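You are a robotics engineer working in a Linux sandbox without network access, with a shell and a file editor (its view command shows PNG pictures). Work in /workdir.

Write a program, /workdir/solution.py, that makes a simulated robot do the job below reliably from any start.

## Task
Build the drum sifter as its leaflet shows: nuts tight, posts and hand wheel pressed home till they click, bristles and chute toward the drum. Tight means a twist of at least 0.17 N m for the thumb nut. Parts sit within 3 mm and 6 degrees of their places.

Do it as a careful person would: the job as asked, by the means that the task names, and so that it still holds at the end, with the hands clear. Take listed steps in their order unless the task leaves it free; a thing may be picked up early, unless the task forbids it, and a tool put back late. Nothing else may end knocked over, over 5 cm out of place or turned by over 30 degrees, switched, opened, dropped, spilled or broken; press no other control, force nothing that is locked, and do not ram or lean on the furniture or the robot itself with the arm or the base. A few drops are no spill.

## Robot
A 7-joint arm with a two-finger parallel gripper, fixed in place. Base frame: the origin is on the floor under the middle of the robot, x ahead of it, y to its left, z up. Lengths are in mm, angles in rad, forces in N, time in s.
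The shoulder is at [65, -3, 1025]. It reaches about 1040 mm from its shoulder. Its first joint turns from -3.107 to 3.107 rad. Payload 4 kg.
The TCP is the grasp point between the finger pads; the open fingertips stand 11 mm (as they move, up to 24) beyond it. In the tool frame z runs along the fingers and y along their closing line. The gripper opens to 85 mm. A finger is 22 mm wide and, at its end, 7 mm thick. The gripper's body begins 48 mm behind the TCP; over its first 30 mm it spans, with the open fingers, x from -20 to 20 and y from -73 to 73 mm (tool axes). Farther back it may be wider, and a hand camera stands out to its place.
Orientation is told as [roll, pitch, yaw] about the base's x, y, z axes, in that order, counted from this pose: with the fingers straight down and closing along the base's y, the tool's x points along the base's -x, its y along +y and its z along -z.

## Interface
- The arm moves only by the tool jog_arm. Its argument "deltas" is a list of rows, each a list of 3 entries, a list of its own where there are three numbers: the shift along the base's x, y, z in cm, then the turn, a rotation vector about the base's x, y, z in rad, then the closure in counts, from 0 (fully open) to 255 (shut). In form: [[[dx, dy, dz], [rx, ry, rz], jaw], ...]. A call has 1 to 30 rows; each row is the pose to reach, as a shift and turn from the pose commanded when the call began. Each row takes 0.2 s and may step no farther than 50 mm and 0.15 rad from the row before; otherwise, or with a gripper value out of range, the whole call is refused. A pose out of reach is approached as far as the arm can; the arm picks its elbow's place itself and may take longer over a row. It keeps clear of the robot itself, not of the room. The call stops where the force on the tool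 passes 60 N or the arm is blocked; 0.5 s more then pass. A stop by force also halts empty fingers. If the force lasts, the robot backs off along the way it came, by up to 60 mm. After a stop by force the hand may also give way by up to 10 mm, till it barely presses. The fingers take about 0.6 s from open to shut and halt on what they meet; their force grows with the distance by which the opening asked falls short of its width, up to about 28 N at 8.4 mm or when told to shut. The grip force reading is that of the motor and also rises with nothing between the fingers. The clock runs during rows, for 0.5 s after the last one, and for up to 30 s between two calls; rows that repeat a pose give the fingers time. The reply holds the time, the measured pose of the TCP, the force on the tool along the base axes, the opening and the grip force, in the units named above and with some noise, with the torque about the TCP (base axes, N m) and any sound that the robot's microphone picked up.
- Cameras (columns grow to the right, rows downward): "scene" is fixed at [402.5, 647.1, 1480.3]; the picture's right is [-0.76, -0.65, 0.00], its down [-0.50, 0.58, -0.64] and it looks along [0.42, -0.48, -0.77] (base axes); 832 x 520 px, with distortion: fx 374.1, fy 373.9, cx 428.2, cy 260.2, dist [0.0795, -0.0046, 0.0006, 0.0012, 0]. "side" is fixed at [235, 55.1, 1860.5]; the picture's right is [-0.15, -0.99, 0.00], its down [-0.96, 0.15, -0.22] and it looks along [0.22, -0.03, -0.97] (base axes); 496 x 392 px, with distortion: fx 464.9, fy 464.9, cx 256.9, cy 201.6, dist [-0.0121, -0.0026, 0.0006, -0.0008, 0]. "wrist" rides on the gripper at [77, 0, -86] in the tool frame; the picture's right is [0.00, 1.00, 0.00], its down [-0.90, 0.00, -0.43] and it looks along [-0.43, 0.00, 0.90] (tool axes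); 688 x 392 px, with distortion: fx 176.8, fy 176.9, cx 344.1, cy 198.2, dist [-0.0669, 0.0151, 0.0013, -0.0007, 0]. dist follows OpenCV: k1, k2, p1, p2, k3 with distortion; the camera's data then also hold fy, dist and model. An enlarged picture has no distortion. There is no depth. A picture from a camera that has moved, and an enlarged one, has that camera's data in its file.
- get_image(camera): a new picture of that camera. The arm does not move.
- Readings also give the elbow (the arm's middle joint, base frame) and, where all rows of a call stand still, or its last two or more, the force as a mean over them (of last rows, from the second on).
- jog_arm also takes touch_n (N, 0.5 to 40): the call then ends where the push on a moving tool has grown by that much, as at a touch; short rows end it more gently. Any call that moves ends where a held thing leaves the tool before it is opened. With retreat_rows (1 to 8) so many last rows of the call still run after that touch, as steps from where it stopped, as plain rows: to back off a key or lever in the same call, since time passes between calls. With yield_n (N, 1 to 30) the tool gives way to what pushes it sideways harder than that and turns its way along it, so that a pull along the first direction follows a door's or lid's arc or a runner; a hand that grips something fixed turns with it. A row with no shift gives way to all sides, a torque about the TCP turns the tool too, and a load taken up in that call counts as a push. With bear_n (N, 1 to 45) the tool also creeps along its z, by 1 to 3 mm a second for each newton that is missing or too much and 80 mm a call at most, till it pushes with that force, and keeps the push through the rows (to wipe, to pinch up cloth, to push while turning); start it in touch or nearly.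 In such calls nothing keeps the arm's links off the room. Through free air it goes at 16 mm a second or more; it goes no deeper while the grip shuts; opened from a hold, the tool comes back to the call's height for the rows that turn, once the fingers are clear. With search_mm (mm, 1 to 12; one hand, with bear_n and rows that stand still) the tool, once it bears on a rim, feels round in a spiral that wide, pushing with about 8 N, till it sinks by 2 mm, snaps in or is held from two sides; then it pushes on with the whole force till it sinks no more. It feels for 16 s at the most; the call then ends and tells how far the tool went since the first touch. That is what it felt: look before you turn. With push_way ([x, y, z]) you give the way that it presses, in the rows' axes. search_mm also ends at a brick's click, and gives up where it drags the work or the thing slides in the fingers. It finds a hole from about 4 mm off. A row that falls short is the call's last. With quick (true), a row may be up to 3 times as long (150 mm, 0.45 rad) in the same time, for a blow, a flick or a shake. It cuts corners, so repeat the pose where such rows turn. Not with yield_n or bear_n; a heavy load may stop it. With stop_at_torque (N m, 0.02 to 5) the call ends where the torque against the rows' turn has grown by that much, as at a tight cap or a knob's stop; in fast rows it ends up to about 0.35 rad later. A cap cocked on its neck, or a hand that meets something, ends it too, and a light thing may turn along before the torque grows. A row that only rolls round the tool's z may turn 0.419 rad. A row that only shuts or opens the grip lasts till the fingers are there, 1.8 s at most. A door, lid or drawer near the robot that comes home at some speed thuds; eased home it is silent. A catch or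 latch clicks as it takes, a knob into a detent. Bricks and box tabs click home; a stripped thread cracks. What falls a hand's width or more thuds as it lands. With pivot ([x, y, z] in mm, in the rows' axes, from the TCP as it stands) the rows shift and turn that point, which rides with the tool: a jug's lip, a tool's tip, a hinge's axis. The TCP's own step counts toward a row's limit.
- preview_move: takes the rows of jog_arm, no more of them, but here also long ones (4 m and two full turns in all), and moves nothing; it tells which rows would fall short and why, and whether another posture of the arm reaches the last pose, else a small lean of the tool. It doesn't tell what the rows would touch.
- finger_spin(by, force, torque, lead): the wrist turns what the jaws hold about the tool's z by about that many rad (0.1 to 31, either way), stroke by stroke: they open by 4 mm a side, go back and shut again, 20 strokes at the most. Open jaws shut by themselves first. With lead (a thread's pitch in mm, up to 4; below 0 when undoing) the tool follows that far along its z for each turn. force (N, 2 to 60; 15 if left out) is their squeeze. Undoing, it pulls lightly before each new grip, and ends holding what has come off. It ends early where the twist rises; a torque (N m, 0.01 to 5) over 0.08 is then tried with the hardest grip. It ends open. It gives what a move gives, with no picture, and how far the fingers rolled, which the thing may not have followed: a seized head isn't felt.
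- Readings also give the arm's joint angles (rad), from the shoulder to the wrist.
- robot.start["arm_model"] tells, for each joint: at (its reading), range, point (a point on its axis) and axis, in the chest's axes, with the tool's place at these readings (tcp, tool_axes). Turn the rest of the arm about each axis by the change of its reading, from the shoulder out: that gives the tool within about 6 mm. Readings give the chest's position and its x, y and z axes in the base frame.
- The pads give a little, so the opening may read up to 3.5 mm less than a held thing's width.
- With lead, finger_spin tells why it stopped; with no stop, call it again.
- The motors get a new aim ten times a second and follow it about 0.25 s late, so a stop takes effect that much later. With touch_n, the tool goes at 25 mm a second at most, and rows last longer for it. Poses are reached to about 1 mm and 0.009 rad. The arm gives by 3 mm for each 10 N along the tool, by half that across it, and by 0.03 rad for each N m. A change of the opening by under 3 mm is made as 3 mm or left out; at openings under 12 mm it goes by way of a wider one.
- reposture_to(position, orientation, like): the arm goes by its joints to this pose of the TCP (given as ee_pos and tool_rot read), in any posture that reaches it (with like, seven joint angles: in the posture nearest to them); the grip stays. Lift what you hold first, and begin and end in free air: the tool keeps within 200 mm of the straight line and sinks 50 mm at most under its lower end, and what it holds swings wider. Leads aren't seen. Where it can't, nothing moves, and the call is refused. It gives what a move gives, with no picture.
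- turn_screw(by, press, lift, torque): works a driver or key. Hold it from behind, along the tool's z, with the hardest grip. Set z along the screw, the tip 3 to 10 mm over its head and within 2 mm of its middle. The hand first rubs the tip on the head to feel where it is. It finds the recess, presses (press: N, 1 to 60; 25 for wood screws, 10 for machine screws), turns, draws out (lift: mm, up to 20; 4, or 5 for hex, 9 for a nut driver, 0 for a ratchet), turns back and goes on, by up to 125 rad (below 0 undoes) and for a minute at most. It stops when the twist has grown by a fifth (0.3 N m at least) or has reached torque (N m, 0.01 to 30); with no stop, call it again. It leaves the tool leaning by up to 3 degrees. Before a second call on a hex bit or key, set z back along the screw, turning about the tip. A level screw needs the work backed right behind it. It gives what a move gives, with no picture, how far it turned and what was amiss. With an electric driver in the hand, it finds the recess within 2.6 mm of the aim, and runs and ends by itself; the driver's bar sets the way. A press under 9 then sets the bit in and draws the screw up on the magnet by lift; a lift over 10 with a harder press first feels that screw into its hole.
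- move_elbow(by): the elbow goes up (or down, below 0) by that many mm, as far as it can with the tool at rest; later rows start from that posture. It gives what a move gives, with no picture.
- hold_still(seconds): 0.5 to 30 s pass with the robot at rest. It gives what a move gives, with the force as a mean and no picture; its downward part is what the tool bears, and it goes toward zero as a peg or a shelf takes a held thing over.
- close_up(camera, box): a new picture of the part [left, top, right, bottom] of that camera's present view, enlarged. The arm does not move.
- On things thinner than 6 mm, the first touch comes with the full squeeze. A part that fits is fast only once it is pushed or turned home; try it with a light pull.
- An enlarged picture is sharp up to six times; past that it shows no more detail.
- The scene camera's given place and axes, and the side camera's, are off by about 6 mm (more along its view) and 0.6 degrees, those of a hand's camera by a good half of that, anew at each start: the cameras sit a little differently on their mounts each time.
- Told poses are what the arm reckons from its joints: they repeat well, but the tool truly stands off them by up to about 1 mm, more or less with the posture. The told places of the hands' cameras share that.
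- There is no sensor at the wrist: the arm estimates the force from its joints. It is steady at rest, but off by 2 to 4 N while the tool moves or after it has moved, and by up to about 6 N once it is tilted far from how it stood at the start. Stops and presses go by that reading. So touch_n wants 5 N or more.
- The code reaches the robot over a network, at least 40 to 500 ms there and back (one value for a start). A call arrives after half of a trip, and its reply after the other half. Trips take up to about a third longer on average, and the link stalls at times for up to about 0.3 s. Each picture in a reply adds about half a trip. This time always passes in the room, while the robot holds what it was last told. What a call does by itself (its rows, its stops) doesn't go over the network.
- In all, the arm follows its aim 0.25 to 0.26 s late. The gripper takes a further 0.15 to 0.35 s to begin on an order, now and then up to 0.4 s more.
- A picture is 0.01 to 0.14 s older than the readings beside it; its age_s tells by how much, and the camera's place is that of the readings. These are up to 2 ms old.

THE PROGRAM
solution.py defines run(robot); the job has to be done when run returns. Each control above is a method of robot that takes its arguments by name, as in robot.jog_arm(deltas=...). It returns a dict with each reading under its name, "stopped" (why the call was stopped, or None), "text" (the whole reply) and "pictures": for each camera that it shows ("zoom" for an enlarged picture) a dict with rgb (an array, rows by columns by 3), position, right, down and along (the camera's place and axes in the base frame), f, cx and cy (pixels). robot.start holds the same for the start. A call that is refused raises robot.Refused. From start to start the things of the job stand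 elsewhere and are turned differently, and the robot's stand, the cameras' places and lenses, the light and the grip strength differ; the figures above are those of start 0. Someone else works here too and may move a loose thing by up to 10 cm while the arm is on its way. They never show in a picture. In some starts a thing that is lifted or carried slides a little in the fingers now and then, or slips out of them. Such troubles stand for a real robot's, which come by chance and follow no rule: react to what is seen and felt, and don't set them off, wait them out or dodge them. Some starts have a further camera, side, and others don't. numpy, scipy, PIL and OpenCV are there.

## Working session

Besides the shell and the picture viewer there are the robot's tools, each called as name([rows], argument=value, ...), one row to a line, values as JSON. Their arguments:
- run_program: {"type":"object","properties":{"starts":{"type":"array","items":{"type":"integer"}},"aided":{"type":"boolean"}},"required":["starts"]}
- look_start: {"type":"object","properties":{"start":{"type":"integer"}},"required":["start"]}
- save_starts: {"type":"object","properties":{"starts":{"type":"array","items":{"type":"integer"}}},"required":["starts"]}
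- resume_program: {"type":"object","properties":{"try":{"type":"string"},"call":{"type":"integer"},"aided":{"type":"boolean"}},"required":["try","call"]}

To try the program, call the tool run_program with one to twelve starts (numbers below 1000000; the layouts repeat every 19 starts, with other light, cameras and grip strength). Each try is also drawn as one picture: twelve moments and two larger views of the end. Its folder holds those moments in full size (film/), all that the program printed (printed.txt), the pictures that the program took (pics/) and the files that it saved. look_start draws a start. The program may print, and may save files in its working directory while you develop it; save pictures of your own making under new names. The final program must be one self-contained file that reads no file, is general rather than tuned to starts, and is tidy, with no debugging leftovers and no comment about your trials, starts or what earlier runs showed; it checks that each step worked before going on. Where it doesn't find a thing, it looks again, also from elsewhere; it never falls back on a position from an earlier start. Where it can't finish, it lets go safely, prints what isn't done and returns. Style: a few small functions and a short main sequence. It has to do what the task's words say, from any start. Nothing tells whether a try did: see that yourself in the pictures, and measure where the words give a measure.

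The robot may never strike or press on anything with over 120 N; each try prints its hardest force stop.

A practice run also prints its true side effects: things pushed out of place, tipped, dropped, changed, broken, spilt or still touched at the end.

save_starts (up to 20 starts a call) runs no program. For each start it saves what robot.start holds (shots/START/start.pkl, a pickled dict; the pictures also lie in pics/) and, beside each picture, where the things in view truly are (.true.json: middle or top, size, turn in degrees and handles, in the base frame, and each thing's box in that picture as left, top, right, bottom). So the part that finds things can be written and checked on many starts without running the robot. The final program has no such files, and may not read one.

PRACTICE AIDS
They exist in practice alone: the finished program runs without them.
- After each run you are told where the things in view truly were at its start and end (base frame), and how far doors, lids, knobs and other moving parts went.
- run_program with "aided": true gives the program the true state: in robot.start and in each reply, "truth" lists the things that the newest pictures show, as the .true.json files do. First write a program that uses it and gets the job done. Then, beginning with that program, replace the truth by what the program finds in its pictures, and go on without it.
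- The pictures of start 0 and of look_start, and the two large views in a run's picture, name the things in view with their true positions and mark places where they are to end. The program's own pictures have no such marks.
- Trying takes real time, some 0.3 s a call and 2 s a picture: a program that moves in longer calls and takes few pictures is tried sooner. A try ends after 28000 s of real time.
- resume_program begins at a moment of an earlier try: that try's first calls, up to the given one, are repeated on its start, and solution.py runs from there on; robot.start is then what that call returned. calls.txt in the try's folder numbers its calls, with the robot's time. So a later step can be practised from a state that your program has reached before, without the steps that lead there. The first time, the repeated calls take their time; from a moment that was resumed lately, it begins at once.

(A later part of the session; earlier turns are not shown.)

```bash
cd /workdir; cat src/60_bench.py src/70_plan.py
```

```text
# ---------------------------------------------------------------- what is on the table

class Relief:
    """The heights of things as seen from above, in cells of 1 mm, and the same with ever wider margins."""
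    CORNER, SIZE = np.array([-300, -800]), (1800, 1500)

    def __init__(self, things, table, clutter):
        quads = np.concatenate([apply(T, shape.quads) for shape, T in things])
        quads = quads[np.argsort(quads[..., 2].max(1))]
        self.heights, self.clutter = np.full(self.SIZE, table, 'f4'), clutter + np.float32(table)
        for quad in quads:
            cv2.fillConvexPoly(self.heights, (quad[:, :2] - self.CORNER + 0.5).astype('i4'), max(quad[:, 2].max(), table))

    @cached_property
    def wide(self):
        return cv2.dilate(np.maximum(self.heights, self.clutter), np.ones((37, 37)))

    @cached_property
    def margins(self):
        return [cv2.dilate(self.heights, cv2.getStructuringElement(cv2.MORPH_ELLIPSE, (n, n))) for n in (1, 3, 7, 13)]

    def depths(self, poses, points, maps):
        """For each map and pose: how far the deepest of the points lies under the heights."""
        if len(poses) > 500:
            return np.hstack([self.depths(half, points, maps) for half in np.array_split(poses, 2)])
        points = (poses[:, :3].astype('f4') @ np.c_[points, np.ones(len(points))].T.astype('f4')).transpose(0, 2, 1)
        cells = np.clip(points[..., :2] - self.CORNER + 0.5, 0, np.array(self.SIZE[::-1]) - 1).astype('i4')
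        index = cells[..., 1] * self.SIZE[1] + cells[..., 0]
        return np.array([(heights.take(index) - points[..., 2]).max(1) for heights in maps])

    def crowding(self, poses, points):
        """A cost for coming near things, and a ban on running into them."""
        *depths, clutter = self.depths(poses, points, self.margins + [self.clutter])
        nearness = np.clip((np.array(depths) + [[0.5], [1.5], [2.5], [4]]) / 1.5, 0, 1)
        return BAN * (depths[0] > 2) + [40, 15, 6, 2] @ nearness + clutter.clip(0, 120) / 4


def carve(views, table):
    """Heights of unknown things: of places where no view looks through to plain wood."""
    rows, columns = np.mgrid[2:Relief.SIZE[0]:4, 2:Relief.SIZE[1]:4]
    ground = np.dstack([columns + Relief.CORNER[0], rows + Relief.CORNER[1], np.full(rows.shape, table)])
    levels = np.arange(6, 70, 4)
    votes = np.zeros((len(levels), *rows.shape), 'f4')
    for view in views:
        busy = cv2.dilate((~view.mask('wood') | (norm(view.ridges, axis=2) > 0.3)).astype('f4'), np.ones((5, 5)))
        ballot = np.where(view.hue.any(2), 4 * busy - 3, 0).astype('f4')
        points, up = apply(inv(view.camera), ground).astype('f4'), view.camera[2, :3].astype('f4')
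        for vote, level in zip(votes, levels):
            vote += sample(ballot, view.pixels(points + float(level) * up))
    heights = ((votes > 1.5) * levels[:, None, None]).max(0).astype('f4')
    return cv2.resize(heights, Relief.SIZE[::-1], interpolation=cv2.INTER_NEAREST)


class Thing:
    def __init__(self, shape):
        self.shape, self.pose, self.doubts, self.mounted = shape, None, [], False

    @property
    def middle(self):
        return middles(self.shape, self.pose)


WALL = Shape('white', [block(-900, 900, 350, 400, 0, 700)])
GAZES = product(steps_about('z', 16), [turn(x=a) @ turn(y=b) @ DOWN for a in (-0.5, 0, 0.5) for b in np.arange(-2, 3) / 4])


class Bench:
    """Knows where things are, looks for them, and takes the arm between them."""

    def __init__(self, arm):
        self.arm, self.mount, self.table, self.wood = arm, np.eye(4), None, None
        self.base, self.leaflet, self.parts = Thing(BASE), Thing(LEAFLET), []
        self.clutter = np.full(Relief.SIZE, 170, 'f4')
        self.spot = None  # a clear place on the table: where the first part lay
        self.held, self.hold, self.span = None, None, 0  # the part in the hand, its pose there and its width

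    def things(self, *but):
        return [thing for thing in [self.base, self.leaflet, *self.parts] if thing.pose is not None and thing not in but]

    def relief(self, but=None):
        things = [(thing.shape, thing.pose) for thing in self.things(but, self.held)]
        return Relief(things + [(WALL, self.base.pose)], self.table, self.clutter)

    def awkward(self, poses):
        """Strain, and a ban on taking the wrist near the wall and its rail."""
        return strain(poses) + BAN * (place_of(inv(self.base.pose) @ poses, (0, 0, -WRIST))[:, 1] > 210)

    def bulk(self):
        """Points on the hand and on what it holds, in the tool's axes."""
        load = [apply(self.hold, self.held.shape.cloud[::4])] if self.held else []
        return np.concatenate([hand(round(self.arm.width)).cloud, *load])

    def travel(self, target):
        """Goes over everything to the target, coming down on it from above; false where the arm was held up."""
        self.arm.straighten()
        path = route(self.arm.pose, target)
        relief, heights = self.relief(), path[:, 2, 3].copy()
        needed = heights + relief.depths(path, self.bulk(), [relief.wide])[0] + 18
        apart = abs(np.arange(len(path))[:, None] - np.arange(len(path)))
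        path[:, 2, 3] = np.maximum(heights, (needed - 28 * (apart - 1).clip(0)).max(1))
        stops = [self.arm.pose, *within_reach([*path, target])]
        return self.arm.follow(np.concatenate([line(a, b, 48) for a, b in zip(stops, stops[1:])] + [stops[-1:]]))

    def view(self, picture, subject, *fingers):
        """A view in which all known things but the subject hide what is behind them."""
        view = View(picture, self.mount, self.wood, *fingers)
        for thing in self.things(subject):
            if not (thing.mounted and subject.doubts and subject is self.base):
                view.screen(thing.shape, thing.pose)
            if thing is self.leaflet or thing.shape.colour == subject.shape.colour:
                view.erase(thing.shape, thing.pose)
        return view

    def glance(self, subject, point, radius):
        if self.held:
            self.held.pose = self.arm.pose @ self.hold
        return self.view(self.arm.picture(point, radius), subject, apply(self.arm.pose, hand(round(self.arm.width)).walls))

    def circle(self, subject, count, distance, radius):
        """Views of a thing from several sides."""
        point, eye, relief = subject.middle, place_of(self.arm.camera), self.relief()
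        rays = np.array([[-np.sin(a), 0, np.cos(a)] for a in (-0.1, 0.3)])
        poses = shift(*point) @ product(GAZES, [shift(*-eye - distance * k * ray) for ray in rays for k in (1, 1.3, 1.7)])
        poses = poses[self.awkward(poses) < BAN]
        sights = place_of(poses, eye) - point
        hiders = np.concatenate([apply(thing.pose, thing.shape.walls) for thing in self.things(subject, self.held)])
        blocked = [hidden(point - spot[None], hiders - spot)[0] for spot in point + sights]
        costs = (strain(poses) + 5 * norm(sights, axis=1) / distance + 12 * np.array(blocked) + 2 * poses[:, 2, 2]
                 + 30 * (0.75 - unit(sights)[:, 2]).clip(0) + 100 * (relief.depths(poses, self.bulk(), [relief.wide])[0] > -20))
        views = []
        for _ in range(count):
            best = np.argmin(costs + 0.5 * abs(posture(poses) - posture(self.arm.pose[None])).sum(1))
            self.travel(poses[best])
            views.append(self.glance(subject, point, radius))
            costs += 10 * np.exp((unit(sights) @ unit(sights[best]) - 1) / 0.12)
        return views

    def sweep(self):
        """Pictures from two arcs high over the table."""
        arcs = [(a, 340, -0.3, pi / 2) for a in range(110, -56, -22)] + [(a, 560, 0, -pi / 2) for a in range(-55, 111, 11)]
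        self.arm.unwind()
        pictures = []
        for heading, reach, lean, side in arcs:
            pose = shift(*SHOULDER) @ turn(z=np.radians(heading)) @ shift(reach, 0, 40) @ turn(y=lean) @ turn(z=side) @ DOWN
            self.arm.straighten()
            self.arm.follow(route(self.arm.pose, pose)[1:])
            pictures.append(self.arm.robot.close_up(camera='wrist', box=[172, 14, 516, 210])['pictures']['zoom'])
        return pictures

    def find_base(self, pictures):
        """Finds the base and the leaflet behind it, and learns from the base how the camera sits."""
        self.wood = wood_of(pictures)
        views = [View(picture, np.eye(4), self.wood) for picture in pictures]
        base, score = find(BASE, views, np.arange(690, 800, 10), lambda poses: poses[:, 2, 2] > 0)
        if score < 0.2:
            return False
        views = [view for view in views if view.bares(BASE, base[None])[0]]
        self.mount, self.base.pose = calibrate(base, views, [])
        self.table = self.base.pose[2, 3]
        self.leaflet.pose = find(LEAFLET, [self.view(picture, self.leaflet) for picture in pictures], [self.table + 3],
                                 lambda poses: (norm(place_of(poses) - place_of(base), axis=1) < 400)
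                                 & (poses[:, :3, 1] @ base[:3, 1] > 0.95))[0]
        log('coarse', self.mount, self.base.pose)  # dev
        close = self.circle(self.base, 6, 230, 150)
        pads = View(self.arm.picture(place_of(self.arm.pose), 60), self.mount, self.wood)
        self.mount, self.base.pose = calibrate(self.base.pose, close + views[::3], [(PADS, pads, self.arm.pose)] * 3)
        self.table = self.base.pose[2, 3]
        log('fine', self.mount, self.base.pose); keep('calib', close + views + [pads])  # dev
        for view in close:
            view.camera = view.told @ self.mount
        log('support', support(BASE, self.base.pose, close)); pads.camera = pads.told @ self.mount; log_found(Thing(PADS), [(self.arm.pose, support(PADS, self.arm.pose, [pads]))], [pads], 'pads')  # dev
        return support(BASE, self.base.pose, close) > 0.3

    def seek(self, thing, views, reach=None):
        """Looks for a thing within reach of where it was, or all over the table."""
        others = [other.middle for other in self.things(thing) if other.shape is thing.shape] + thing.doubts
        alike = KDTree(np.concatenate([[-UP]] + [apply(other.pose, other.shape.cloud) for other in self.things(thing)
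                                                 if other.shape.colour == thing.shape.colour]))
        levels = self.table + np.array([0, 9] if thing.shape.tips else [0])
        if reach and thing.shape.tips:
            levels = [*levels, self.table + PLATE, lowest(thing.shape, thing.pose)]

        def allowed(poses):
            points = middles(thing.shape, poses)
            near = norm(points - thing.middle, axis=1) < reach if reach else (
                abs(apply(inv(self.base.pose), points)[:, :2]) < [620, 340]).all(1)
            return np.all([near, alike.query(points)[0] > 7] + [norm(points - other, axis=1) > 16 for other in others], 0)
        found = [find(thing.shape, views, levels, allowed)]
        if reach:
            pose, score = settle(thing.shape, thing.pose, views)
            found.append((pose, 1.07 * score))
        log_found(thing, found, views, reach)  # dev
        return max(found, key=lambda f: f[1])

    def find_parts(self, pictures, parts):
        """Finds the parts one after the other; what is left in the pictures is clutter."""
        views = [View(picture, self.mount, self.wood) for picture in pictures]
        views = [view for view in views if view.mask('wood').mean() > 0.15]
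        for thing in self.things(*parts) + parts:
            if thing in parts:
                thing.pose = self.seek(thing, views)[0]
            for view in views if thing.pose is not None else []:
                view.screen(thing.shape, thing.pose)
                view.erase(thing.shape, thing.pose)
        self.clutter = carve(views, self.table)

    def locate(self, thing):
        """Measures a thing from close by; where it isn't there, looks round from higher up, then everywhere."""
        radius = thing.shape.radius
        for scope in ('close', 'wide', 'close') + ('all', 'close') * 2 * (thing is not self.base):
            if scope == 'all':
                thing.doubts += [thing.middle] * (thing.pose is not None)
                self.find_parts(self.sweep(), [thing])
            elif scope == 'wide' and thing.pose is not None:
                pose, score = self.seek(thing, self.circle(thing, 3, 330, 220), 260)
                thing.pose = pose if score > 0.25 else thing.pose
            elif thing.pose is not None:
                pose, score = self.seek(thing, self.circle(thing, 2, max(190, 1.6 * radius), radius + 35), radius + 40)
                if score > 0.33:
                    moved, thing.pose = norm(middles(thing.shape, pose) - thing.middle), pose
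                    if moved < 25:
                        thing.doubts = []
                        return True
        return False

    def track_base(self, point):
        """Follows the base, and all that is on it; returns its pose as it looks from here, or None if it has left."""
        base, view = self.base, self.glance(self.base, point, 200)
        seen = refine(BASE, base.pose, [view], [2, 2, 0.8, 0.002, 0.002, 0.008], base.pose, (10, 6, 3, 2))
        log_found(base, [(seen, support(BASE, seen, [view], 1))], [view], 'track')  # dev
        if support(BASE, seen, [view], 1) > 0.3:
            self.move_base(seen)
            return seen
        mostly_hidden = len(outline(BASE, view, inv(view.camera) @ seen)[0]) < 180
        return base.pose if mostly_hidden else None

    def move_base(self, pose):
        self.base.pose = shift(*place_of(pose)[:2], self.table) @ turn(z=np.arctan2(pose[1, 0], pose[0, 0]))
        for part in self.parts:
            part.pose = self.base.pose @ part.place if part.mounted else part.pose

    def locate_base(self):
        self.base.doubts = [-UP]
        self.locate(self.base)
        self.base.doubts = []
        self.move_base(self.base.pose)


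# ---------------------------------------------------------------- the kit, and ways to take its parts

Grip = namedtuple('Grip', 'tool width cost')
Plan = namedtuple('Plan', 'cost pose grip skew aim')
SKEWS = about(shift(z=18), nudge(np.outer([0, -0.25, 0.25], np.eye(6)[3])))  # of the hand at a part; closing rights the part
SETTINGS = np.concatenate([RESTS, about(steps_about('z', 4), turn(x=0.26))])  # from the last ones it tips upright


def grips(centre, yaw, width, depths, cost=0, lean=np.eye(4)):
    """Tool poses at a part: pads on both sides of centre, the tips so deep past it, at all angles about the pads' axis."""
    frames = product(shift(*centre) @ turn(z=yaw) @ lean @ steps_about('y', 24) @ DOWN, steps_about('z', 2))
    return [Grip(frame @ shift(z=depth - fingertip(width)), width, cost + 2 * k)
            for frame in frames for k, depth in enumerate(depths)]


def wall_grips(half_length):
    return [grip for centre, yaw in [((0, 47.7, 22), 0), ((half_length - 2.3, 0, 22), -pi / 2)]
            for grip in grips(centre, yaw, 3, (10,), lean=turn(x=-0.133))]


def fits_hand(shape, grip):
    """Whether only the pads touch the part."""
    points, boxes = apply(inv(grip.tool), shape.cloud)[:, None], hand_boxes(grip.width + 2)
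    return not ((points > boxes[:, ::2]) & (points < boxes[:, 1::2])).all(2).any()


class Kind:
    """A kind of part: its places on the base, the turns that leave it alike, its grips, its way in and its overhang."""

    def __init__(self, name, shape, places, twins, grips, entry, way=-UP, overhang=None):
        self.name, self.shape, self.places, self.twins = name, shape, places, twins
        self.entry, self.way, self.overhang = entry, way, overhang
        self.grips = [grip for grip in grips if fits_hand(shape, grip)]


class Part(Thing):
    def __init__(self, kind, place):
        super().__init__(kind.shape)
        self.kind, self.place = kind, place


HALVES, ROUND = steps_about('z', 2), steps_about('z', 24)
KIT = [
    Kind('long pan', LONG_PAN, [shift(-36, 0, PLATE)], HALVES, wall_grips(62), 20),
    Kind('short pan', SHORT_PAN, [shift(70, 0, PLATE)], HALVES, wall_grips(30), 20),
    Kind('stand', STAND, [shift(x, 0, PLATE) for x in (120, -120)], HALVES,
         grips((0, 0, 80), pi / 2, 18, (12, 6)) + grips((0, 0, 70), 0, 80, (6, 0, -3), 10), 136),
    Kind('drum', DRUM, [shift(z=112)], steps_about('x', 48), grips((90.5, 0, 0), 0, 8, (13, 9), lean=turn(y=0.1))
         + grips((-90.5, 0, 0), 0, 8, (13, 9), 3, turn(y=-0.1)), 22),
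    Kind('keeper', KEEPER, [shift(x, 0, 118) for x in (120, -120)], about(shift(z=6), product(HALVES, RESTS[:2])),
         grips((0, 0, 6), pi / 2, 18, (2.5, 0, -2)) + grips((0, 0, 6), 0, 80, (2.5, 0, -2), 10), 35),
    Kind('nut', NUT, [shift(x, y, 130) for x, y in RODS], ROUND, grips((0, 0, 10), 0, 23, (5, 2.5, 0.5)), 23),
    Kind('wheel', WHEEL, [shift(141, 0, 112) @ turn(y=pi / 2)], ROUND, grips((0, 0, 16), 0, 48, (8, 5, 2)), 31,
         np.array([-1.0, 0, 0])),
    Kind('post', POST, [shift(x, y, PLATE) for x, y in SOCKETS], ROUND,
         grips((0, 0, 110), 0, 14, (20, 12, 4)) + grips((0, 0, 80), 0, 14, (0, -2.5), 10), 28),
    Kind('brush', BRUSH, [shift(0, 68, 156)], about(shift(z=9), steps_about('y', 2)),
         [grip for x in (0, -24, 24) for grip in grips((x, 0, 9), 0, 18, (-3.7,), abs(x) / 6)]
         + [grip for x in (-67.5, 67.5) for grip in grips((x, 0, 9), 0, 18, (5, 2), 12)], 22, overhang=(0, -1, 0)),
    Kind('hopper', HOPPER, [shift(-108, 0, 166)], np.eye(4)[None],
         grips((0, 0, 26), pi / 2, 56, (12, 6)) + grips((0, 0, 26), 0, 58, (12, 6), 12), 22, overhang=(1, 0, 0))]


def reach_costs(bench, relief, poses, grips, gap, rise):
    """The cost of each grip at each of the part's poses."""
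    tools = product(poses, [grip.tool for grip in grips])
    widths = np.tile([grip.width for grip in grips], len(poses))
    lean = np.arccos(-tools[:, 2, 2].clip(-1, 1))
    costs = 8 * lean ** 2 + BAN * (lean > 1.07)
    costs += np.maximum(bench.awkward(tools), bench.awkward(within_reach(shift(z=rise) @ tools)))
    for width in set(widths[costs < BAN]):
        chosen = (widths == width) & (costs < BAN)
        points = np.concatenate([hand(min(width + 2 * gap, OPEN)).cloud, hand(width).cloud[:400]])
        costs[chosen] += relief.crowding(tools[chosen], points)
    return costs.reshape(len(poses), -1)


def places(bench, part):
    """The poses in which the part is in its place, and no cost for any of them."""
    return bench.base.pose @ part.place @ part.kind.twins, 0


def parking(bench, part):
    """Poses at rest on the clear spot, and costs that favour the upright and the uncrowded."""
    poses = product(ROUND, SETTINGS)
    poses[:, :3, 3] = np.c_[bench.spot[:2] - middles(part.shape, poses)[:, :2], bench.table - lowest(part.shape, poses)]
    upright = (poses[:, 2, :3] @ part.kind.twins[:, :3, 2].T).max(1)
    crowding = bench.relief(part).crowding(shift(z=5) @ poses, part.shape.cloud[::4])
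    return poses, (240 * (1 - upright) + crowding)[:, None]


def plan(bench, part, aim, grips, whim):
    """The best grip to take the part from where it is to one of the aim's poses; a whim varies the choice."""
    relief, poses, (goals, extra) = bench.relief(part), part.pose @ part.kind.twins, aim(bench, part)
    taking = np.concatenate([reach_costs(bench, relief, poses, [grip._replace(tool=grip.tool @ skew) for grip in grips], 6, 80)
                             + 200 * norm(rotvec(skew)) for skew in SKEWS])
    taking += whim * RANDOM.random(taking.shape)
    leaving = reach_costs(bench, relief, goals, grips, 3.5, part.kind.entry) + extra
    costs = taking.min(0) + leaving.min(0) + [grip.cost for grip in grips]
    best = costs.argmin()
    skew, twin = divmod(taking[:, best].argmin(), len(poses))
    log_plan(part, costs[best], grips[best], poses[twin], goals[leaving[:, best].argmin()], skew)  # dev
    return Plan(costs[best], poses[twin], grips[best], SKEWS[skew], aim)


def best_goal(bench, aim):
    """Of the aim's poses, the best one for the part as it is held; None if there is no room for the hand."""
    part = bench.held
    goals, extra = aim(bench, part)
    costs = reach_costs(bench, bench.relief(part), goals, [Grip(inv(bench.hold), bench.span, 0)], 3.5, part.kind.entry) + extra
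    log('goal', costs.min())  # dev
    return goals[costs.argmin()] if costs.min() < BAN else None


def fitting_grips(part):
    """Nuts are turned about the tool's axis, and the wide grip would catch a keeper's stand."""
    suits = {NUT: lambda grip: grip.tool[2, 2] < -0.99, KEEPER: lambda grip: grip.width < 40}.get(part.shape, bool)
    return list(filter(suits, part.kind.grips))
```

```bash
cd /workdir; cat src/40_find.py; cat build.sh sm.sh lg.sh; cat dev/ed.py; ls; ls runs 2>/dev/null | tail -10
```

```text
# ---------------------------------------------------------------- finding shapes

RESTS = np.array([turn(), turn(x=pi), turn(x=pi / 2), turn(x=-pi / 2), turn(y=pi / 2), turn(y=-pi / 2)])
FLIPS = product(steps_about('z', 4), RESTS)


def lowest(shape, poses):
    return (poses[..., 2, :3] @ shape.corners.T).min(-1) + poses[..., 2, 3]


def guesses(shape, view, levels):
    """Poses at rest on one of the levels that put a painted point on a pixel of the shape's colour."""
    uv = RANDOM.permutation(np.argwhere(view.spots(shape) ** 2 > RANDOM.random(view.rgb.shape[:2]))[:, ::-1])[:12000]
    n, eye = len(uv), view.camera[:3, 3]
    angles = RANDOM.normal(size=(n, 3)) * [0.3, 0.3, 0] * (RANDOM.random((n, 1)) < 0.2 * shape.tips)
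    T = nudge(np.c_[np.zeros((n, 3)), angles]) @ nudge(np.c_[np.zeros((n, 5)), RANDOM.uniform(-pi, pi, n)])
    T = T @ RESTS[RANDOM.choice(6, n, p=[0.5] + [0.1] * 5) * shape.tips]
    T[:, 2, 3] = RANDOM.choice(levels, n) - lowest(shape, T)
    spots = ((T[:, 2, :3] @ shape.paint_normal.T > shape.least_up) * RANDOM.random((n, len(shape.paint)))).argmax(1)
    points = np.einsum('nij,nj->ni', T[:, :3, :3], shape.paint[spots]) + T[:, :3, 3]
    rays = np.c_[(uv - view.middle) / view.f, np.ones(n)] @ view.camera[:3, :3].T
    points -= eye + rays * ((points[:, 2] - eye[2]) / np.minimum(rays[:, 2], -0.1))[:, None]
    T[:, :2, 3] = -points[:, :2]
    return T[view.bares(shape, T)]


def mean_of(values, shown, chosen):
    return (values * chosen).sum(1) / ((shown * chosen).sum(1) + 2)


def rate(shape, poses, views, blur):
    """How well each of many poses agrees with the pictures: edges along its own, its colour within and not around."""
    if len(poses) > 1500:
        return np.concatenate([rate(shape, half, views, blur) for half in np.array_split(poses, 2)])
    total, weight = np.zeros((2, len(poses)))
    edge, normals, sharp = shape.edge[shape.few], shape.normals[shape.few], shape.sharp[shape.few]
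    points = np.concatenate([edge, edge + shape.tangent[shape.few], edge + 6 * unit(normals.sum(1)), shape.paint])
    points, cuts = np.c_[points, np.ones(len(points))].T.astype('f4'), len(edge) * np.arange(1, 4)
    for view in views:
        near = view.bares(shape, poses)
        if not near.any():
            continue
        M = (inv(view.camera) @ poses[near]).astype('f4')
        eye = -np.einsum('nji,nj->ni', M[:, :3, :3], M[:, :3, 3])
        uv, ahead, around, within = np.split(view.pixels((M[:, :3] @ points).transpose(0, 2, 1)), cuts, 1)
        (cos2, sin2, _, shown), around, within = (
            sample(view.clues(shape, blur), pixels).transpose(2, 0, 1) * np.float32(0.001) for pixels in (uv, around, within))
        a, b, facing = (eye @ n.T > (n * p).sum(1) for n, p in
                        [(normals[:, 0], edge), (normals[:, 1], edge), (shape.paint_normal, shape.paint)])
        dx, dy = (ahead - uv).transpose(2, 0, 1)
        match = np.maximum((cos2 * (dy * dy - dx * dx) - 2 * sin2 * dx * dy) / (dx * dx + dy * dy + 1e-6), -0.2)
        colour = (mean_of(*within[2:], facing & (poses[near, 2, :3] @ shape.paint_normal.T > shape.least_up))
                  - 0.8 * mean_of(*around[2:], (a != b) & shape.painted[shape.few]))
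        total[near] += shown.mean(1) * colour.clip(0) * (mean_of(match, shown, np.where(sharp, a | b, a != b)) + blur / 20)
        weight[near] += shown.mean(1)
    return total / (weight + 1.5)


def distinct(shape, poses, scores, count):
    """The best poses, no two of which look alike."""
    R = poses[:, :3, :3]
    spread = R @ np.cov(shape.edge.T) @ R.transpose(0, 2, 1) / shape.radius
    marks = np.c_[middles(shape, poses), place_of(poses, shape.paint.mean(0)), spread.reshape(-1, 9)]
    order, kept = np.argsort(-scores), []
    while len(order) and len(kept) < count:
        kept.append(order[0])
        order = order[norm(marks[order] - marks[order[0]], axis=1) > shape.radius / 6 + 1]
    return poses[kept]


def climb(shape, poses, views, levels, freedom, frame=np.eye(4)):
    """Shakes the poses, ever less, and keeps what rates better; freedom tells how often along and about a frame's axes."""
    for size in np.geomspace(1, 0.1, 14) * (3 + shape.radius / 6):
        steps = RANDOM.normal(size=(len(poses), 24, 6)) * size * np.repeat([1, 1.5 / shape.radius], 3)
        steps *= RANDOM.random(steps.shape) < freedom
        steps[:, 0] = 0
        motions, centres = about(shift(*-place_of(frame)) @ frame, nudge(steps)), middles(shape, poses)[:, None]
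        motions[..., :3, 3] += centres - (motions[..., :3, :3] @ centres[..., None])[..., 0]
        trials = motions @ poses[:, None]
        low = lowest(shape, trials)
        trials[..., 2, 3] += np.clip(low, min(levels) - 3, max(levels) + 5) - low
        scores = rate(shape, trials.reshape(-1, 4, 4), views, 3 if size > 2.5 else 1.5).reshape(len(poses), -1)
        poses = trials[np.arange(len(poses)), scores.argmax(1)]
    return poses, scores.max(1)


def support(shape, T, views, trust=0.2):
    """From 0 to 1: how far the pictures bear out the edges and, where it isn't taken on trust, the colour."""
    scores, weights = [], []
    for view in views:
        M = inv(view.camera) @ T
        points, uv, normal = outline(shape, view, M)
        facing = 1.5 * (unit(inv(M)[:3, 3] - shape.paint) * shape.paint_normal).sum(1)
        paint = shape.paint[in_sight(shape, view, M, shape.paint, facing * (shape.paint_normal @ T[2, :3] > shape.least_up))]
        if len(points) > 5:
            tint = sample(view.clues(shape, 1.5), view.pixels(apply(M, paint))[None])[..., 2].mean() if len(paint) else 0
            offset, weight = view.steps(uv, normal, 3)
            match = (weight * np.exp(-0.5 * (offset / (0.5 + 0.4 * view.f / norm(middles(shape, M)))) ** 2)).max(1)
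            scores.append(match.mean() * min(trust + tint / 1000, 1))
            weights.append(len(points) / shape.sharp.sum())
    return np.dot(scores, weights) / (sum(weights) + 0.1)


def settle(shape, T, views):
    """The fitted pose and its support; the shape is taken to rest on a face unless the pictures say otherwise."""
    views = [view for view in views if view.shows(middles(shape, inv(view.camera) @ T), shape.radius / 2)]
    free = refine(shape, T, views, [4, 4, 4] + [4 / shape.radius * shape.tips] * 2 + [4 / shape.radius])
    axes = np.concatenate([free[:3, :3].T, -free[:3, :3].T])
    level = about(shift(*middles(shape, free)), swing(axes[axes[:, 2].argmax()], UP)) @ free
    level = refine(shape, level, views, [2, 2, 2, 0, 0, 2 / shape.radius], reaches=(4, 2))
    found = (level, support(shape, level, views)), (free, support(shape, free, views) * (0.98 - 2.5 / shape.radius))
    return max(found, key=lambda f: f[1])


def find(shape, views, levels, allowed):
    """The best of the allowed poses, and its support."""
    poses = np.concatenate([guesses(shape, view, levels) for view in views])
    poses = RANDOM.permutation(poses[allowed(poses)])[:15000]
    if not len(poses):
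        return None, 0
    freedom = [0.6, 0.6, 0.3, 0.3 * shape.tips, 0.3 * shape.tips, 0.6]
    poses, scores = climb(shape, distinct(shape, poses, rate(shape, poses, views, 3), 40), views, levels, freedom)
    flips = about(shift(*shape.paint.mean(0)), FLIPS if shape.tips else FLIPS[::6])
    poses = product(distinct(shape, poses, scores * allowed(poses), 6), flips)
    poses, scores = climb(shape, distinct(shape, poses, rate(shape, poses, views, 3), 24), views, levels, freedom)
    found = [settle(shape, T, views) for T in distinct(shape, poses, scores * allowed(poses), 5)]
    for view in views:
        view.maps.clear()
    return max(((T, score * allowed(T[None])[0]) for T, score in found), key=lambda f: f[1])


def sharpness(shape, T, view):
    """How much better the edges match than they would a little to either side, as they might in any busy picture."""
    points, uv, normal = outline(shape, view, inv(view.camera) @ T)
    if not len(points):
        return 0
    offset, weight = view.steps(uv, normal, 10)
    match = [(weight * np.exp(-0.5 * ((offset - k) / 1.2) ** 2)).max(1).sum() for k in (0, -8, -4, 4, 8)]
    return (match[0] - 0.7 * np.mean(match[1:])) / (len(points) + 20)


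def find_held(shape, T, view, pads):
    """The pose of a thing that was at T between the pads, and may have slid or swung there; and how well it matches."""
    freedom = np.array([0.7, 0, 0.7, 0, 0.7, 0])
    steps = RANDOM.normal(size=(4000, 6)) * [16, 0, 10, 0, 0.3, 0] * (RANDOM.random((4000, 6)) < freedom)
    poses = about(pads, nudge(steps)) @ T
    poses, scores = climb(shape, distinct(shape, poses, rate(shape, poses, [view], 6), 16), [view], (0, 9999), freedom, pads)
    slides = [shift(x, 0, z) for x in (-7, -3.5, 0, 3.5, 7) for z in range(0, 22, 3)] + [turn(x=-0.2), turn(x=0.2)]
    poses = [refine(shape, T, [view], [1.5, 0.7, 1, 0.01, 0.015, 0.01], pads, (8, 4, 2))] + [
        refine(shape, pose, [view], [3, 0.7, 3, 0.02, 0.05, 0.02], pads, (9, 5, 2))
        for pose in [*about(pads, np.array(slides)) @ T, *distinct(shape, poses, scores, 4)]]
    slips = about(inv(pads), poses @ inv(T))
    odds = np.r_[1, 0.91 / (1 + (norm(place_of(slips), axis=1) / 60) ** 2 + norm(rotvec(slips), axis=1) ** 2)[1:]]
    found = [(pose, sharpness(shape, pose, view) * odd) for pose, odd in zip(poses, odds)]
    log_hold(shape, T, view, pads, found)  # dev
    return max(found, key=lambda f: f[1])


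def calibrate(base, views, known):
    """The error of the camera's told place, and the base's pose, that suit the views and the known (shape, view, pose)."""
    eyes, fixed = inv([view.told for view in views]), [inv(view.told) @ T for _, view, T in known]

    def place(x):
        return inv(nudge(x[:6])) @ np.array([*eyes @ base @ nudge([*x[6:9], 0, 0, x[9]]), *fixed])
    x = fit([(BASE, view) for view in views] + [sighting[:2] for sighting in known], place,
            [3] * 3 + [0.006] * 3 + [8] * 3 + [0.02], (20, 14, 9, 6, 3, 2))
    return nudge(x[:6]), base @ nudge([*x[6:9], 0, 0, x[9]])
#!/bin/bash
# usage: build.sh [extra python appended] ; build.sh final
cd /workdir
if [ "$1" = final ]; then cat src/*.py | grep -v '# dev$' > solution.py; else cat src/*.py dev/debug.py > solution.py; echo "$1" >> solution.py; fi
python3 -c "import time;t=time.time();import solution;print('ok',round(time.time()-t,1),'s',len(open('solution.py').readlines()),'lines')"
#!/bin/bash
# sm.sh RUN... : one line per part
for r in "$@"; do echo "== $r $(grep -h ' real ' /workdir/runs/$r/log.txt | tail -1) | $(tr '\n' ' ' < /workdir/runs/$r/printed.txt | cut -c1-300)"; python3 - $r <<'P'
import sys,re
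out=[];cur=''
for l in open(f'/workdir/runs/{sys.argv[1]}/log.txt'):
    w=l.split(); t=w[0]
    if 'PART' in l: out.append(cur); cur='%s %s:'%(t,l.split('PART ')[1].split(' <')[0].replace(' pan',''))
    elif w[1]=='short': cur+=' s%.0f'%float(w[2])
    elif w[1]=='offset':
        a,s,g=map(float,w[-3:]); cur+=' [%.1f %.1f %.2f]'%(a,s,g) if a<15 else ' @'
    elif w[1]=='LOST': cur+=' LOST'
    elif w[1]=='plan' and float(w[2])>25: cur+=' p%.0f'%float(w[2])
    elif w[1]=='goal' and float(w[2])>25: cur+=' g%.0f'%float(w[2])
    elif w[1]=='hold':
        v=[float(x) for x in re.search('<(.*)>',l)[1].replace('|','').split()]; a=sum(x*x for x in v[:3])**.5; b=sum(x*x for x in v[3:])**.5
        if a>3 or b>.04: cur+=' H%.0f/%.0f'%(a,b*57)
    elif w[1]=='truth': cur+=' T'+re.sub(r"[\[\]\(\)',]|\.0",'',l.split('truth ')[1].strip())
    elif w[1]=='found':
        m=re.search(r'found (\D+?) (\S+) \[([^\]]*)\]',l); sc=max(map(float,m[3].split(',')))
        if m[2]=='hover' and sc<.33: cur+=' hov%.2f'%sc
        elif m[2]=='track' and sc<.3: cur+=' trk'
        elif m[2]=='260': cur+=' wide%.2f'%sc
        elif m[2]=='None' and sc<.3: cur+=' %s%.2f'%(m[1],sc)
        elif m[2][0].isdigit() and sc<.37: cur+=' low%.2f'%sc
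    elif w[1]=='.':
        if 'heard' in l: cur+=' '+re.search(r'heard: (\w+)',l)[1]
        if 'feel' in w[2]: cur+=' feel'
        if 'rolled' in l: cur+=' r%.0f'%float(re.search(r'rolled: (\S+)',l)[1])+('!' if 'twist' in l else '?' if 'stopped' in l else '')
        if w[2] in('align/present','fit_in/present'): cur+=' pres'
        if 'unwind' in w[2] and 'sweep' not in w[2]: cur+=' UNWIND'
        if 'park/advance' in w[2]: cur+=' PARK'
        if 'limit' in l or 'blocked' in l: cur+=' FORCE@'+t
        if 'out of reach' in l and 'straighten' not in w[2] and cur.count('oor')<3: cur+=' oor@'+t
        if w[2].endswith('pick') and 'TOUCH' in l: cur+=' picktouch@'+t
print(' | '.join(out+[cur]))
P
done
#!/bin/bash
# lg.sh run from to [grep -v pattern]
awk -v a=$2 -v b=$3 '$1>=a && $1<=b' /workdir/runs/$1/log.txt | grep -v "${4:-circle/travel\| real \|pick/grip\|pick/travel\|base track\| change \|release\|<module>\|fit_in/align}" | sed 's/\.0\b//g; s/0\.000/0/g; s/, /,/g' | cut -c1-${5:-190}
H,S,V,F,A,B,P,J=['/workdir/src/'+f for f in '10_head.py 20_shapes.py 30_view.py 40_find.py 50_arm.py 60_bench.py 70_plan.py 80_job.py'.split()]
def sub(f,a,b):
    s=open(f).read(); assert a in s,(f,a); open(f,'w').write(s.replace(a,b))
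build.sh
dev
lg.sh
pics
runs
shots
sm.sh
solution.py
src
start0
sv
tt.py
023_start41
023_start42
023_start49
023_start52
025_start108
025_start110
025_start39
025_start40
025_start41
025_start43
```

```bash
cd /workdir; cat src/20_shapes.py; ls dev; cat dev/pl.py; cat dev/plall.sh
```

```text
# ---------------------------------------------------------------- shapes: each loft is a stack of rings

def lathe(profile, x=0, y=0, sides=24):
    a = np.arange(sides) * 2 * pi / sides
    return np.array([np.c_[x + r * np.cos(a), y + r * np.sin(a), np.full(sides, z)] for r, z in profile])


def tub(profile, x=0, y=0):
    """Rounded rectangles: half length, half width, corner radius, height."""
    arc = np.linspace(0, 1, 5 if any(row[2] for row in profile) else 1)
    corners = [(1, 1), (-1, 1), (-1, -1), (1, -1)]
    return np.array([[(x + sx * (hx - r) + r * np.cos(a), y + sy * (hy - r) + r * np.sin(a), z)
                      for k, (sx, sy) in enumerate(corners) for a in (k + arc) * pi / 2] for hx, hy, r, z in profile])


def block(x0, x1, y0, y1, z0, z1):
    hx, hy = (x1 - x0) / 2, (y1 - y0) / 2
    return tub([(0, 0, 0, z0), (hx, hy, 0, z0), (hx, hy, 0, z1), (0, 0, 0, z1)], x0 + hx, y0 + hy)


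def bore(x, y, radius, bottom, top):
    """The two mouths of a hole along z."""
    return [lathe([(radius + 0.1, top), (radius, top), (radius, top - 0.3)], x, y, 16),
            lathe([(radius, bottom + 0.3), (radius, bottom), (radius + 0.1, bottom)], x, y, 16)]


def quads_of(loft):
    following = np.roll(loft, -1, 1)
    return np.stack([loft[:-1], following[:-1], following[1:], loft[1:]], 2)


def areas(quads):
    """Outward normals, as long as the quads are large."""
    return np.cross(quads[..., 2, :] - quads[..., 0, :], quads[..., 3, :] - quads[..., 1, :]) / 2


def folds(loft):
    """Where two quads meet: both ends and both normals."""
    n = unit(areas(quads_of(loft)))
    return np.concatenate([np.stack([loft[1:-1], np.roll(loft, -1, 1)[1:-1], n[:-1], n[1:]], 2).reshape(-1, 4, 3),
                           np.stack([loft[:-1], loft[1:], np.roll(n, 1, 1), n], 2).reshape(-1, 4, 3)])


def scatter(lofts, count):
    """Random points on the surface, and the normals there."""
    quads = np.concatenate([quads_of(loft).reshape(-1, 4, 3) for loft in lofts])
    size = norm(areas(quads), axis=1)
    q = quads[RANDOM.choice(len(quads), count, p=size / size.sum())]
    s, t = RANDOM.random((2, count, 1))
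    return (1 - t) * ((1 - s) * q[:, 0] + s * q[:, 1]) + t * ((1 - s) * q[:, 3] + s * q[:, 2]), unit(areas(q))


class Shape:
    """A rigid shape. Painted lofts have its colour, bare ones only show edges, dull ones only take up room.

    A shiny shape has its colour only where it faces up. One that tips may lie on any of its sides.
    Edges within the telltale box, which tell more about the pose than the others do, count several times.
    """

    def __init__(self, colour, painted, bare=(), dull=(), tips=True, shiny=False, telltale=(0,) * 6):
        self.colour, self.tips, self.least_up = colour, tips, 0.7 if shiny else -2
        lofts = [*painted, *bare, *dull]
        self.quads = np.concatenate([quads_of(loft).reshape(-1, 4, 3) for loft in lofts])
        self.walls = self.quads[norm(areas(self.quads), axis=1) > 100]
        self.paint, self.paint_normal = np.hstack([scatter([loft], 60) for loft in painted]) if shiny else scatter(painted, 80)
        self.patch = 15 if shiny else np.ptp(self.paint, axis=0).max()
        self._sample_edges(painted, bare, telltale)
        corners = self.quads.reshape(-1, 3)
        self.centre = (corners.min(0) + corners.max(0)) / 2
        self.radius = norm(corners - self.centre, axis=1).max()
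        self.corners = np.unique(corners.round(1), axis=0)
        skin = scatter(lofts, int(min(norm(areas(self.quads), axis=1).sum() / 25, 3000)))[0]
        self.cloud = np.concatenate([skin, self.corners, self.edge[self.sharp]])

    def _sample_edges(self, painted, bare, box):
        """Points along the folds, with their direction and the normals of the two faces that meet there."""
        coloured = np.concatenate([folds(loft) for loft in painted])
        rows = np.concatenate([coloured] + [folds(loft) for loft in bare])
        length, flat = norm(rows[:, 1] - rows[:, 0], axis=1), (rows[:, 2] * rows[:, 3]).sum(1)
        counts = np.ceil(length / max(2, np.ptp(self.quads) / 50)).astype(int) * (length > 0.5) * (abs(flat) < 0.9999)
        index = np.arange(len(rows)).repeat(counts)
        share = np.concatenate([(np.arange(n) + 0.5) / n for n in counts if n])[:, None]
        points = (1 - share) * rows[index, 0] + share * rows[index, 1]
        repeats = 1 + 3 * ((points > box[::2]) & (points < box[1::2])).all(1)
        self.edge, index = points.repeat(repeats, 0), index.repeat(repeats)
        self.tangent, self.normals = unit(rows[index, 1] - rows[index, 0]), rows[index, 2:]
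        self.sharp, self.painted = flat[index] < 0.8, index < len(coloured)
        chance = np.where(self.sharp, 1, 0.4) / repeats.repeat(repeats)
        self.few = RANDOM.choice(len(chance), 160, p=chance / chance.sum())


def middles(shape, poses):
    return place_of(poses, shape.centre)


def pan_shape(colour, hx):
    return Shape(colour, [tub([(0, 0, 0, 0), (hx - 4, 46, 6, 0), (hx, 50, 6, 30), (hx - 2.5, 47.5, 3.5, 30),
                               (hx - 6.2, 43.8, 3.5, 2.5), (0, 0, 0, 2.5)])])


def stand_shape():
    outline = [(-40, 0), (40, 0), (40, 100), (7.5, 100), (4.5, 97), (4.5, 90),
               (-4.5, 90), (-4.5, 97), (-7.5, 100), (-40, 100)]
    slab = np.array([[(x, k * y, 50 + k * (z - 50)) for y, z in outline]
                     for x, k in [(-9, 0), (-9, 1), (9, 1), (9, 0)]])
    return Shape('blue', [slab], bore(0, -27, 4, 0, 100) + bore(0, 27, 4, 0, 100), telltale=(-10, 10, -8, 8, -1, 101))


def drum_shape():
    """The axle lies along x, with its long end ahead."""
    def along_x(profile, sides=24):
        return apply(turn(y=pi / 2), lathe(profile, sides=sides))
    rings = [along_x([(47, a + 1), (47, a), (52, a), (52, a + 12), (47, a + 12), (47, a + 11)], 48) for a in (-75, 63)]
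    axle = [along_x([(0, -136), (4, -136), (4, -78)]), along_x([(4, 78), (4, 158), (2.5, 160), (0, 160)])]
    collars = [along_x([(4, a - 3), (8, a - 3), (8, a + 3), (4, a + 3)]) for a in (-106, 106, 138)]
    return Shape('red', rings, axle + collars, [along_x([(49, -63), (49, 63)])], telltale=(134, 161, -9, 9, -9, 9))


def hopper_shape():
    box = tub([(25.5, 26.5, 2.5, -2), (28, 29, 5, -2), (28, 29, 5, 39), (25.5, 26.5, 2.5, 39), (25.5, 26.5, 2.5, 5)])
    chute = apply(shift(0, 0, -10) @ turn(y=pi / 4), block(0, 34, -14, 14, -7, 7))
    return Shape('yellow', [box, block(-23, -1, -72, 72, -10, -3)],
                 bore(-12, -60, 5, -10, -3) + bore(-12, 60, 5, -10, -3), [chute])


PLATE, ROD_TIP = 18, 142.5
RODS = [(x, y) for x in (-120, 120) for y in (-27, 27)]
SOCKETS = [(-120, 60), (-120, -60), (-60, 68), (60, 68)]
FRAMES = [(-36, 61), (70, 29)]
BASE = Shape('teal', [block(-149.5, 149.5, -84.25, 84.25, 0, PLATE)],
             [lathe([(11, PLATE), (11, 34), (7.25, 34), (7.25, 33.7)], x, y) for x, y in SOCKETS]
             + [lathe([(3, PLATE), (3, ROD_TIP - 1.5), (2, ROD_TIP), (0, ROD_TIP)], x, y, 12) for x, y in RODS]
             + [tub([(hx + 2, 51, 0, PLATE), (hx + 2, 51, 0, 23), (hx, 49, 0, 23), (hx, 49, 0, PLATE)], x) for x, hx in FRAMES],
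             tips=False)
LONG_PAN, SHORT_PAN = pan_shape('brown', 62), pan_shape('pink', 30)
STAND, DRUM, HOPPER = stand_shape(), drum_shape(), hopper_shape()
KEEPER = Shape('white', [block(-9, 9, -40, 40, 0, 12)], bore(0, -27, 4, 0, 12) + bore(0, 27, 4, 0, 12))
NUT = Shape('yellow', [lathe([(3.2, 0.3), (3.2, 0), (6.5, 0), (6.5, 5), (11.6, 5), (11.6, 15), (3.2, 15), (3.2, 14.7)])])
WHEEL = Shape('black', [lathe([(0, 0), (9, 0), (9, 7), (22, 7), (24, 9), (24, 23), (22, 25), (0, 25)])])
POST = Shape('grey', [lathe([(7, 137.4), (7, 138), (4, 138), (4, 146.5), (2, 150), (0, 150)]),
                      lathe([(0, 0), (7, 0), (7, 137.4)])], shiny=True, telltale=(-8, 8, -8, 8, 136, 151))
BRUSH = Shape('black', [block(-55, 55, -35, -9, 6.5, 11.5)],
              [block(-74, 74, -9, 9, 0, 18)] + bore(-60, 0, 4.7, 0, 18) + bore(60, 0, 4.7, 0, 18))
SHEET = tub([(0, 0, 0, 0), *[(210, 0.5, 0, z) for z in np.linspace(0, 297, 16)], (0, 0, 0, 297)])
LEAFLET = Shape('white', [apply(turn(x=-pi / 6), SHEET)], dull=[block(-212, 212, 3, 200, 0, 1)], tips=False)
bad.py
base.py
c1.py
c2.py
c3.py
c4.py
c5.py
c6.py
c7.py
cal.pkl
cal0.npy
colors.pkl
colors.py
cr.py
debug.py
ed.py
eng.py
exp.py
g1.py
h1.py
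h2.py
h3.py
h4.py
h4.sh
h5.py
k2.py
k3.py
kin.py
lib.py
m1.py
m2.py
m3.py
mh.py
mont.py
ortho.py
par.sh
pics.py
pl.py
plall.sh
q.py
q2.py
q3.py
q4.py
q5.py
q6.py
rel.py
run.py
sh.py
su.py
sv.py
t1.py
t10.py
t2.py
t3.py
t4.py
t5.py
t6.py
t7.py
t8.py
t9.py
from lib import *
def log_plan(part,cost,grip,pose,goal,skew):
    global LAST
    a,b=pose@grip.tool,goal@grip.tool
    LAST=(goal,np.degrees(np.arccos(-np.clip([a[2,2],b[2,2]],-1,1))).round().astype(int).tolist()+[grip.width,'s'*bool(skew),'up%.2f'%(goal@part.kind.twins)[:,2,2].max()])
import lib; lib.log_plan=log_plan
def bench_of(s):
    f=sorted(f for f in glob.glob('/workdir/runs/*/survey.pkl') if int(f.split('start')[1].split('/')[0])%19==s)[-1]; S=pickle.load(open(f,'rb'))
    b=Bench(None); b.base.pose,b.leaflet.pose,b.clutter=S['base'],S['leaflet'],S['clutter'].astype('f4')
    dz=740-S['base'][2,3]; b.base.pose=shift(z=dz)@b.base.pose; b.table=740
    b.parts=[Part(k,p) for k in KIT for p in k.places]
    for p,(_,T) in zip(b.parts,S['parts']):
        T=shift(z=dz)@T; t=min([t for t in truth_of(s) if NAMES[t['name']] is p.shape],key=lambda t:norm(middles(p.shape,T)-t['centre']))
        tilt=np.degrees(np.arccos((T@p.kind.twins)[:,2,2].max().clip(-1,1)))
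        if p.shape is not DRUM and abs(tilt-t['tilt'])>10: T=shift(*t['centre'])@turn(z=t['yaw']*D)@turn(x=t['tilt']*D)@shift(*-p.shape.centre)
        low=lowest(p.shape,T)
        if low<753: T=shift(z=(740 if low<745 else 749)-low)@T
        p.pose=T
    b.spot=b.parts[0].middle; return b
if __name__=='__main__':
  for s in map(int,sys.argv[1:]):
    b=bench_of(s); line='%d:'%s; t=time.time()
    for p in b.parts:
        txt=''
        for k in range(4):
            m=choose_move(b,p,k)
            if m.aim is places and m.cost<BAN:
                if m.cost>20 or k: txt+=' %.0f%s'%(m.cost,LAST[1] if max(LAST[1][:2])>20 or LAST[1][3] else '')
                break
            txt+=' P%.0f%s'%(m.cost,LAST[1] if max(LAST[1][:2])>20 or LAST[1][3] else '')
            if m.cost<BAN:
                T=LAST[0]
                if .9<T[2,2]<.99: T=about(shift(*middles(p.shape,T)),swing(T[:3,2],UP))@T; T=shift(z=740-lowest(p.shape,T))@T
                p.pose=T
        else: txt+=' FAIL'
        if txt: line+=' | '+p.kind.name+txt
        p.pose,p.mounted=b.base.pose@p.place,True
    print(line.replace(', ',',').replace("'",'').replace(',,up1.00',''),'t',round(time.time()-t),flush=True)
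export OMP_NUM_THREADS=1; cd /workdir/dev; (python3 pl.py 0 1 2 3 4 5 6 7 8 9 > /tmp/a.txt 2>&1 &  python3 pl.py 10 11 12 13 14 15 16 17 18 >/tmp/b.txt 2>&1; wait); cat /tmp/a.txt /tmp/b.txt
```

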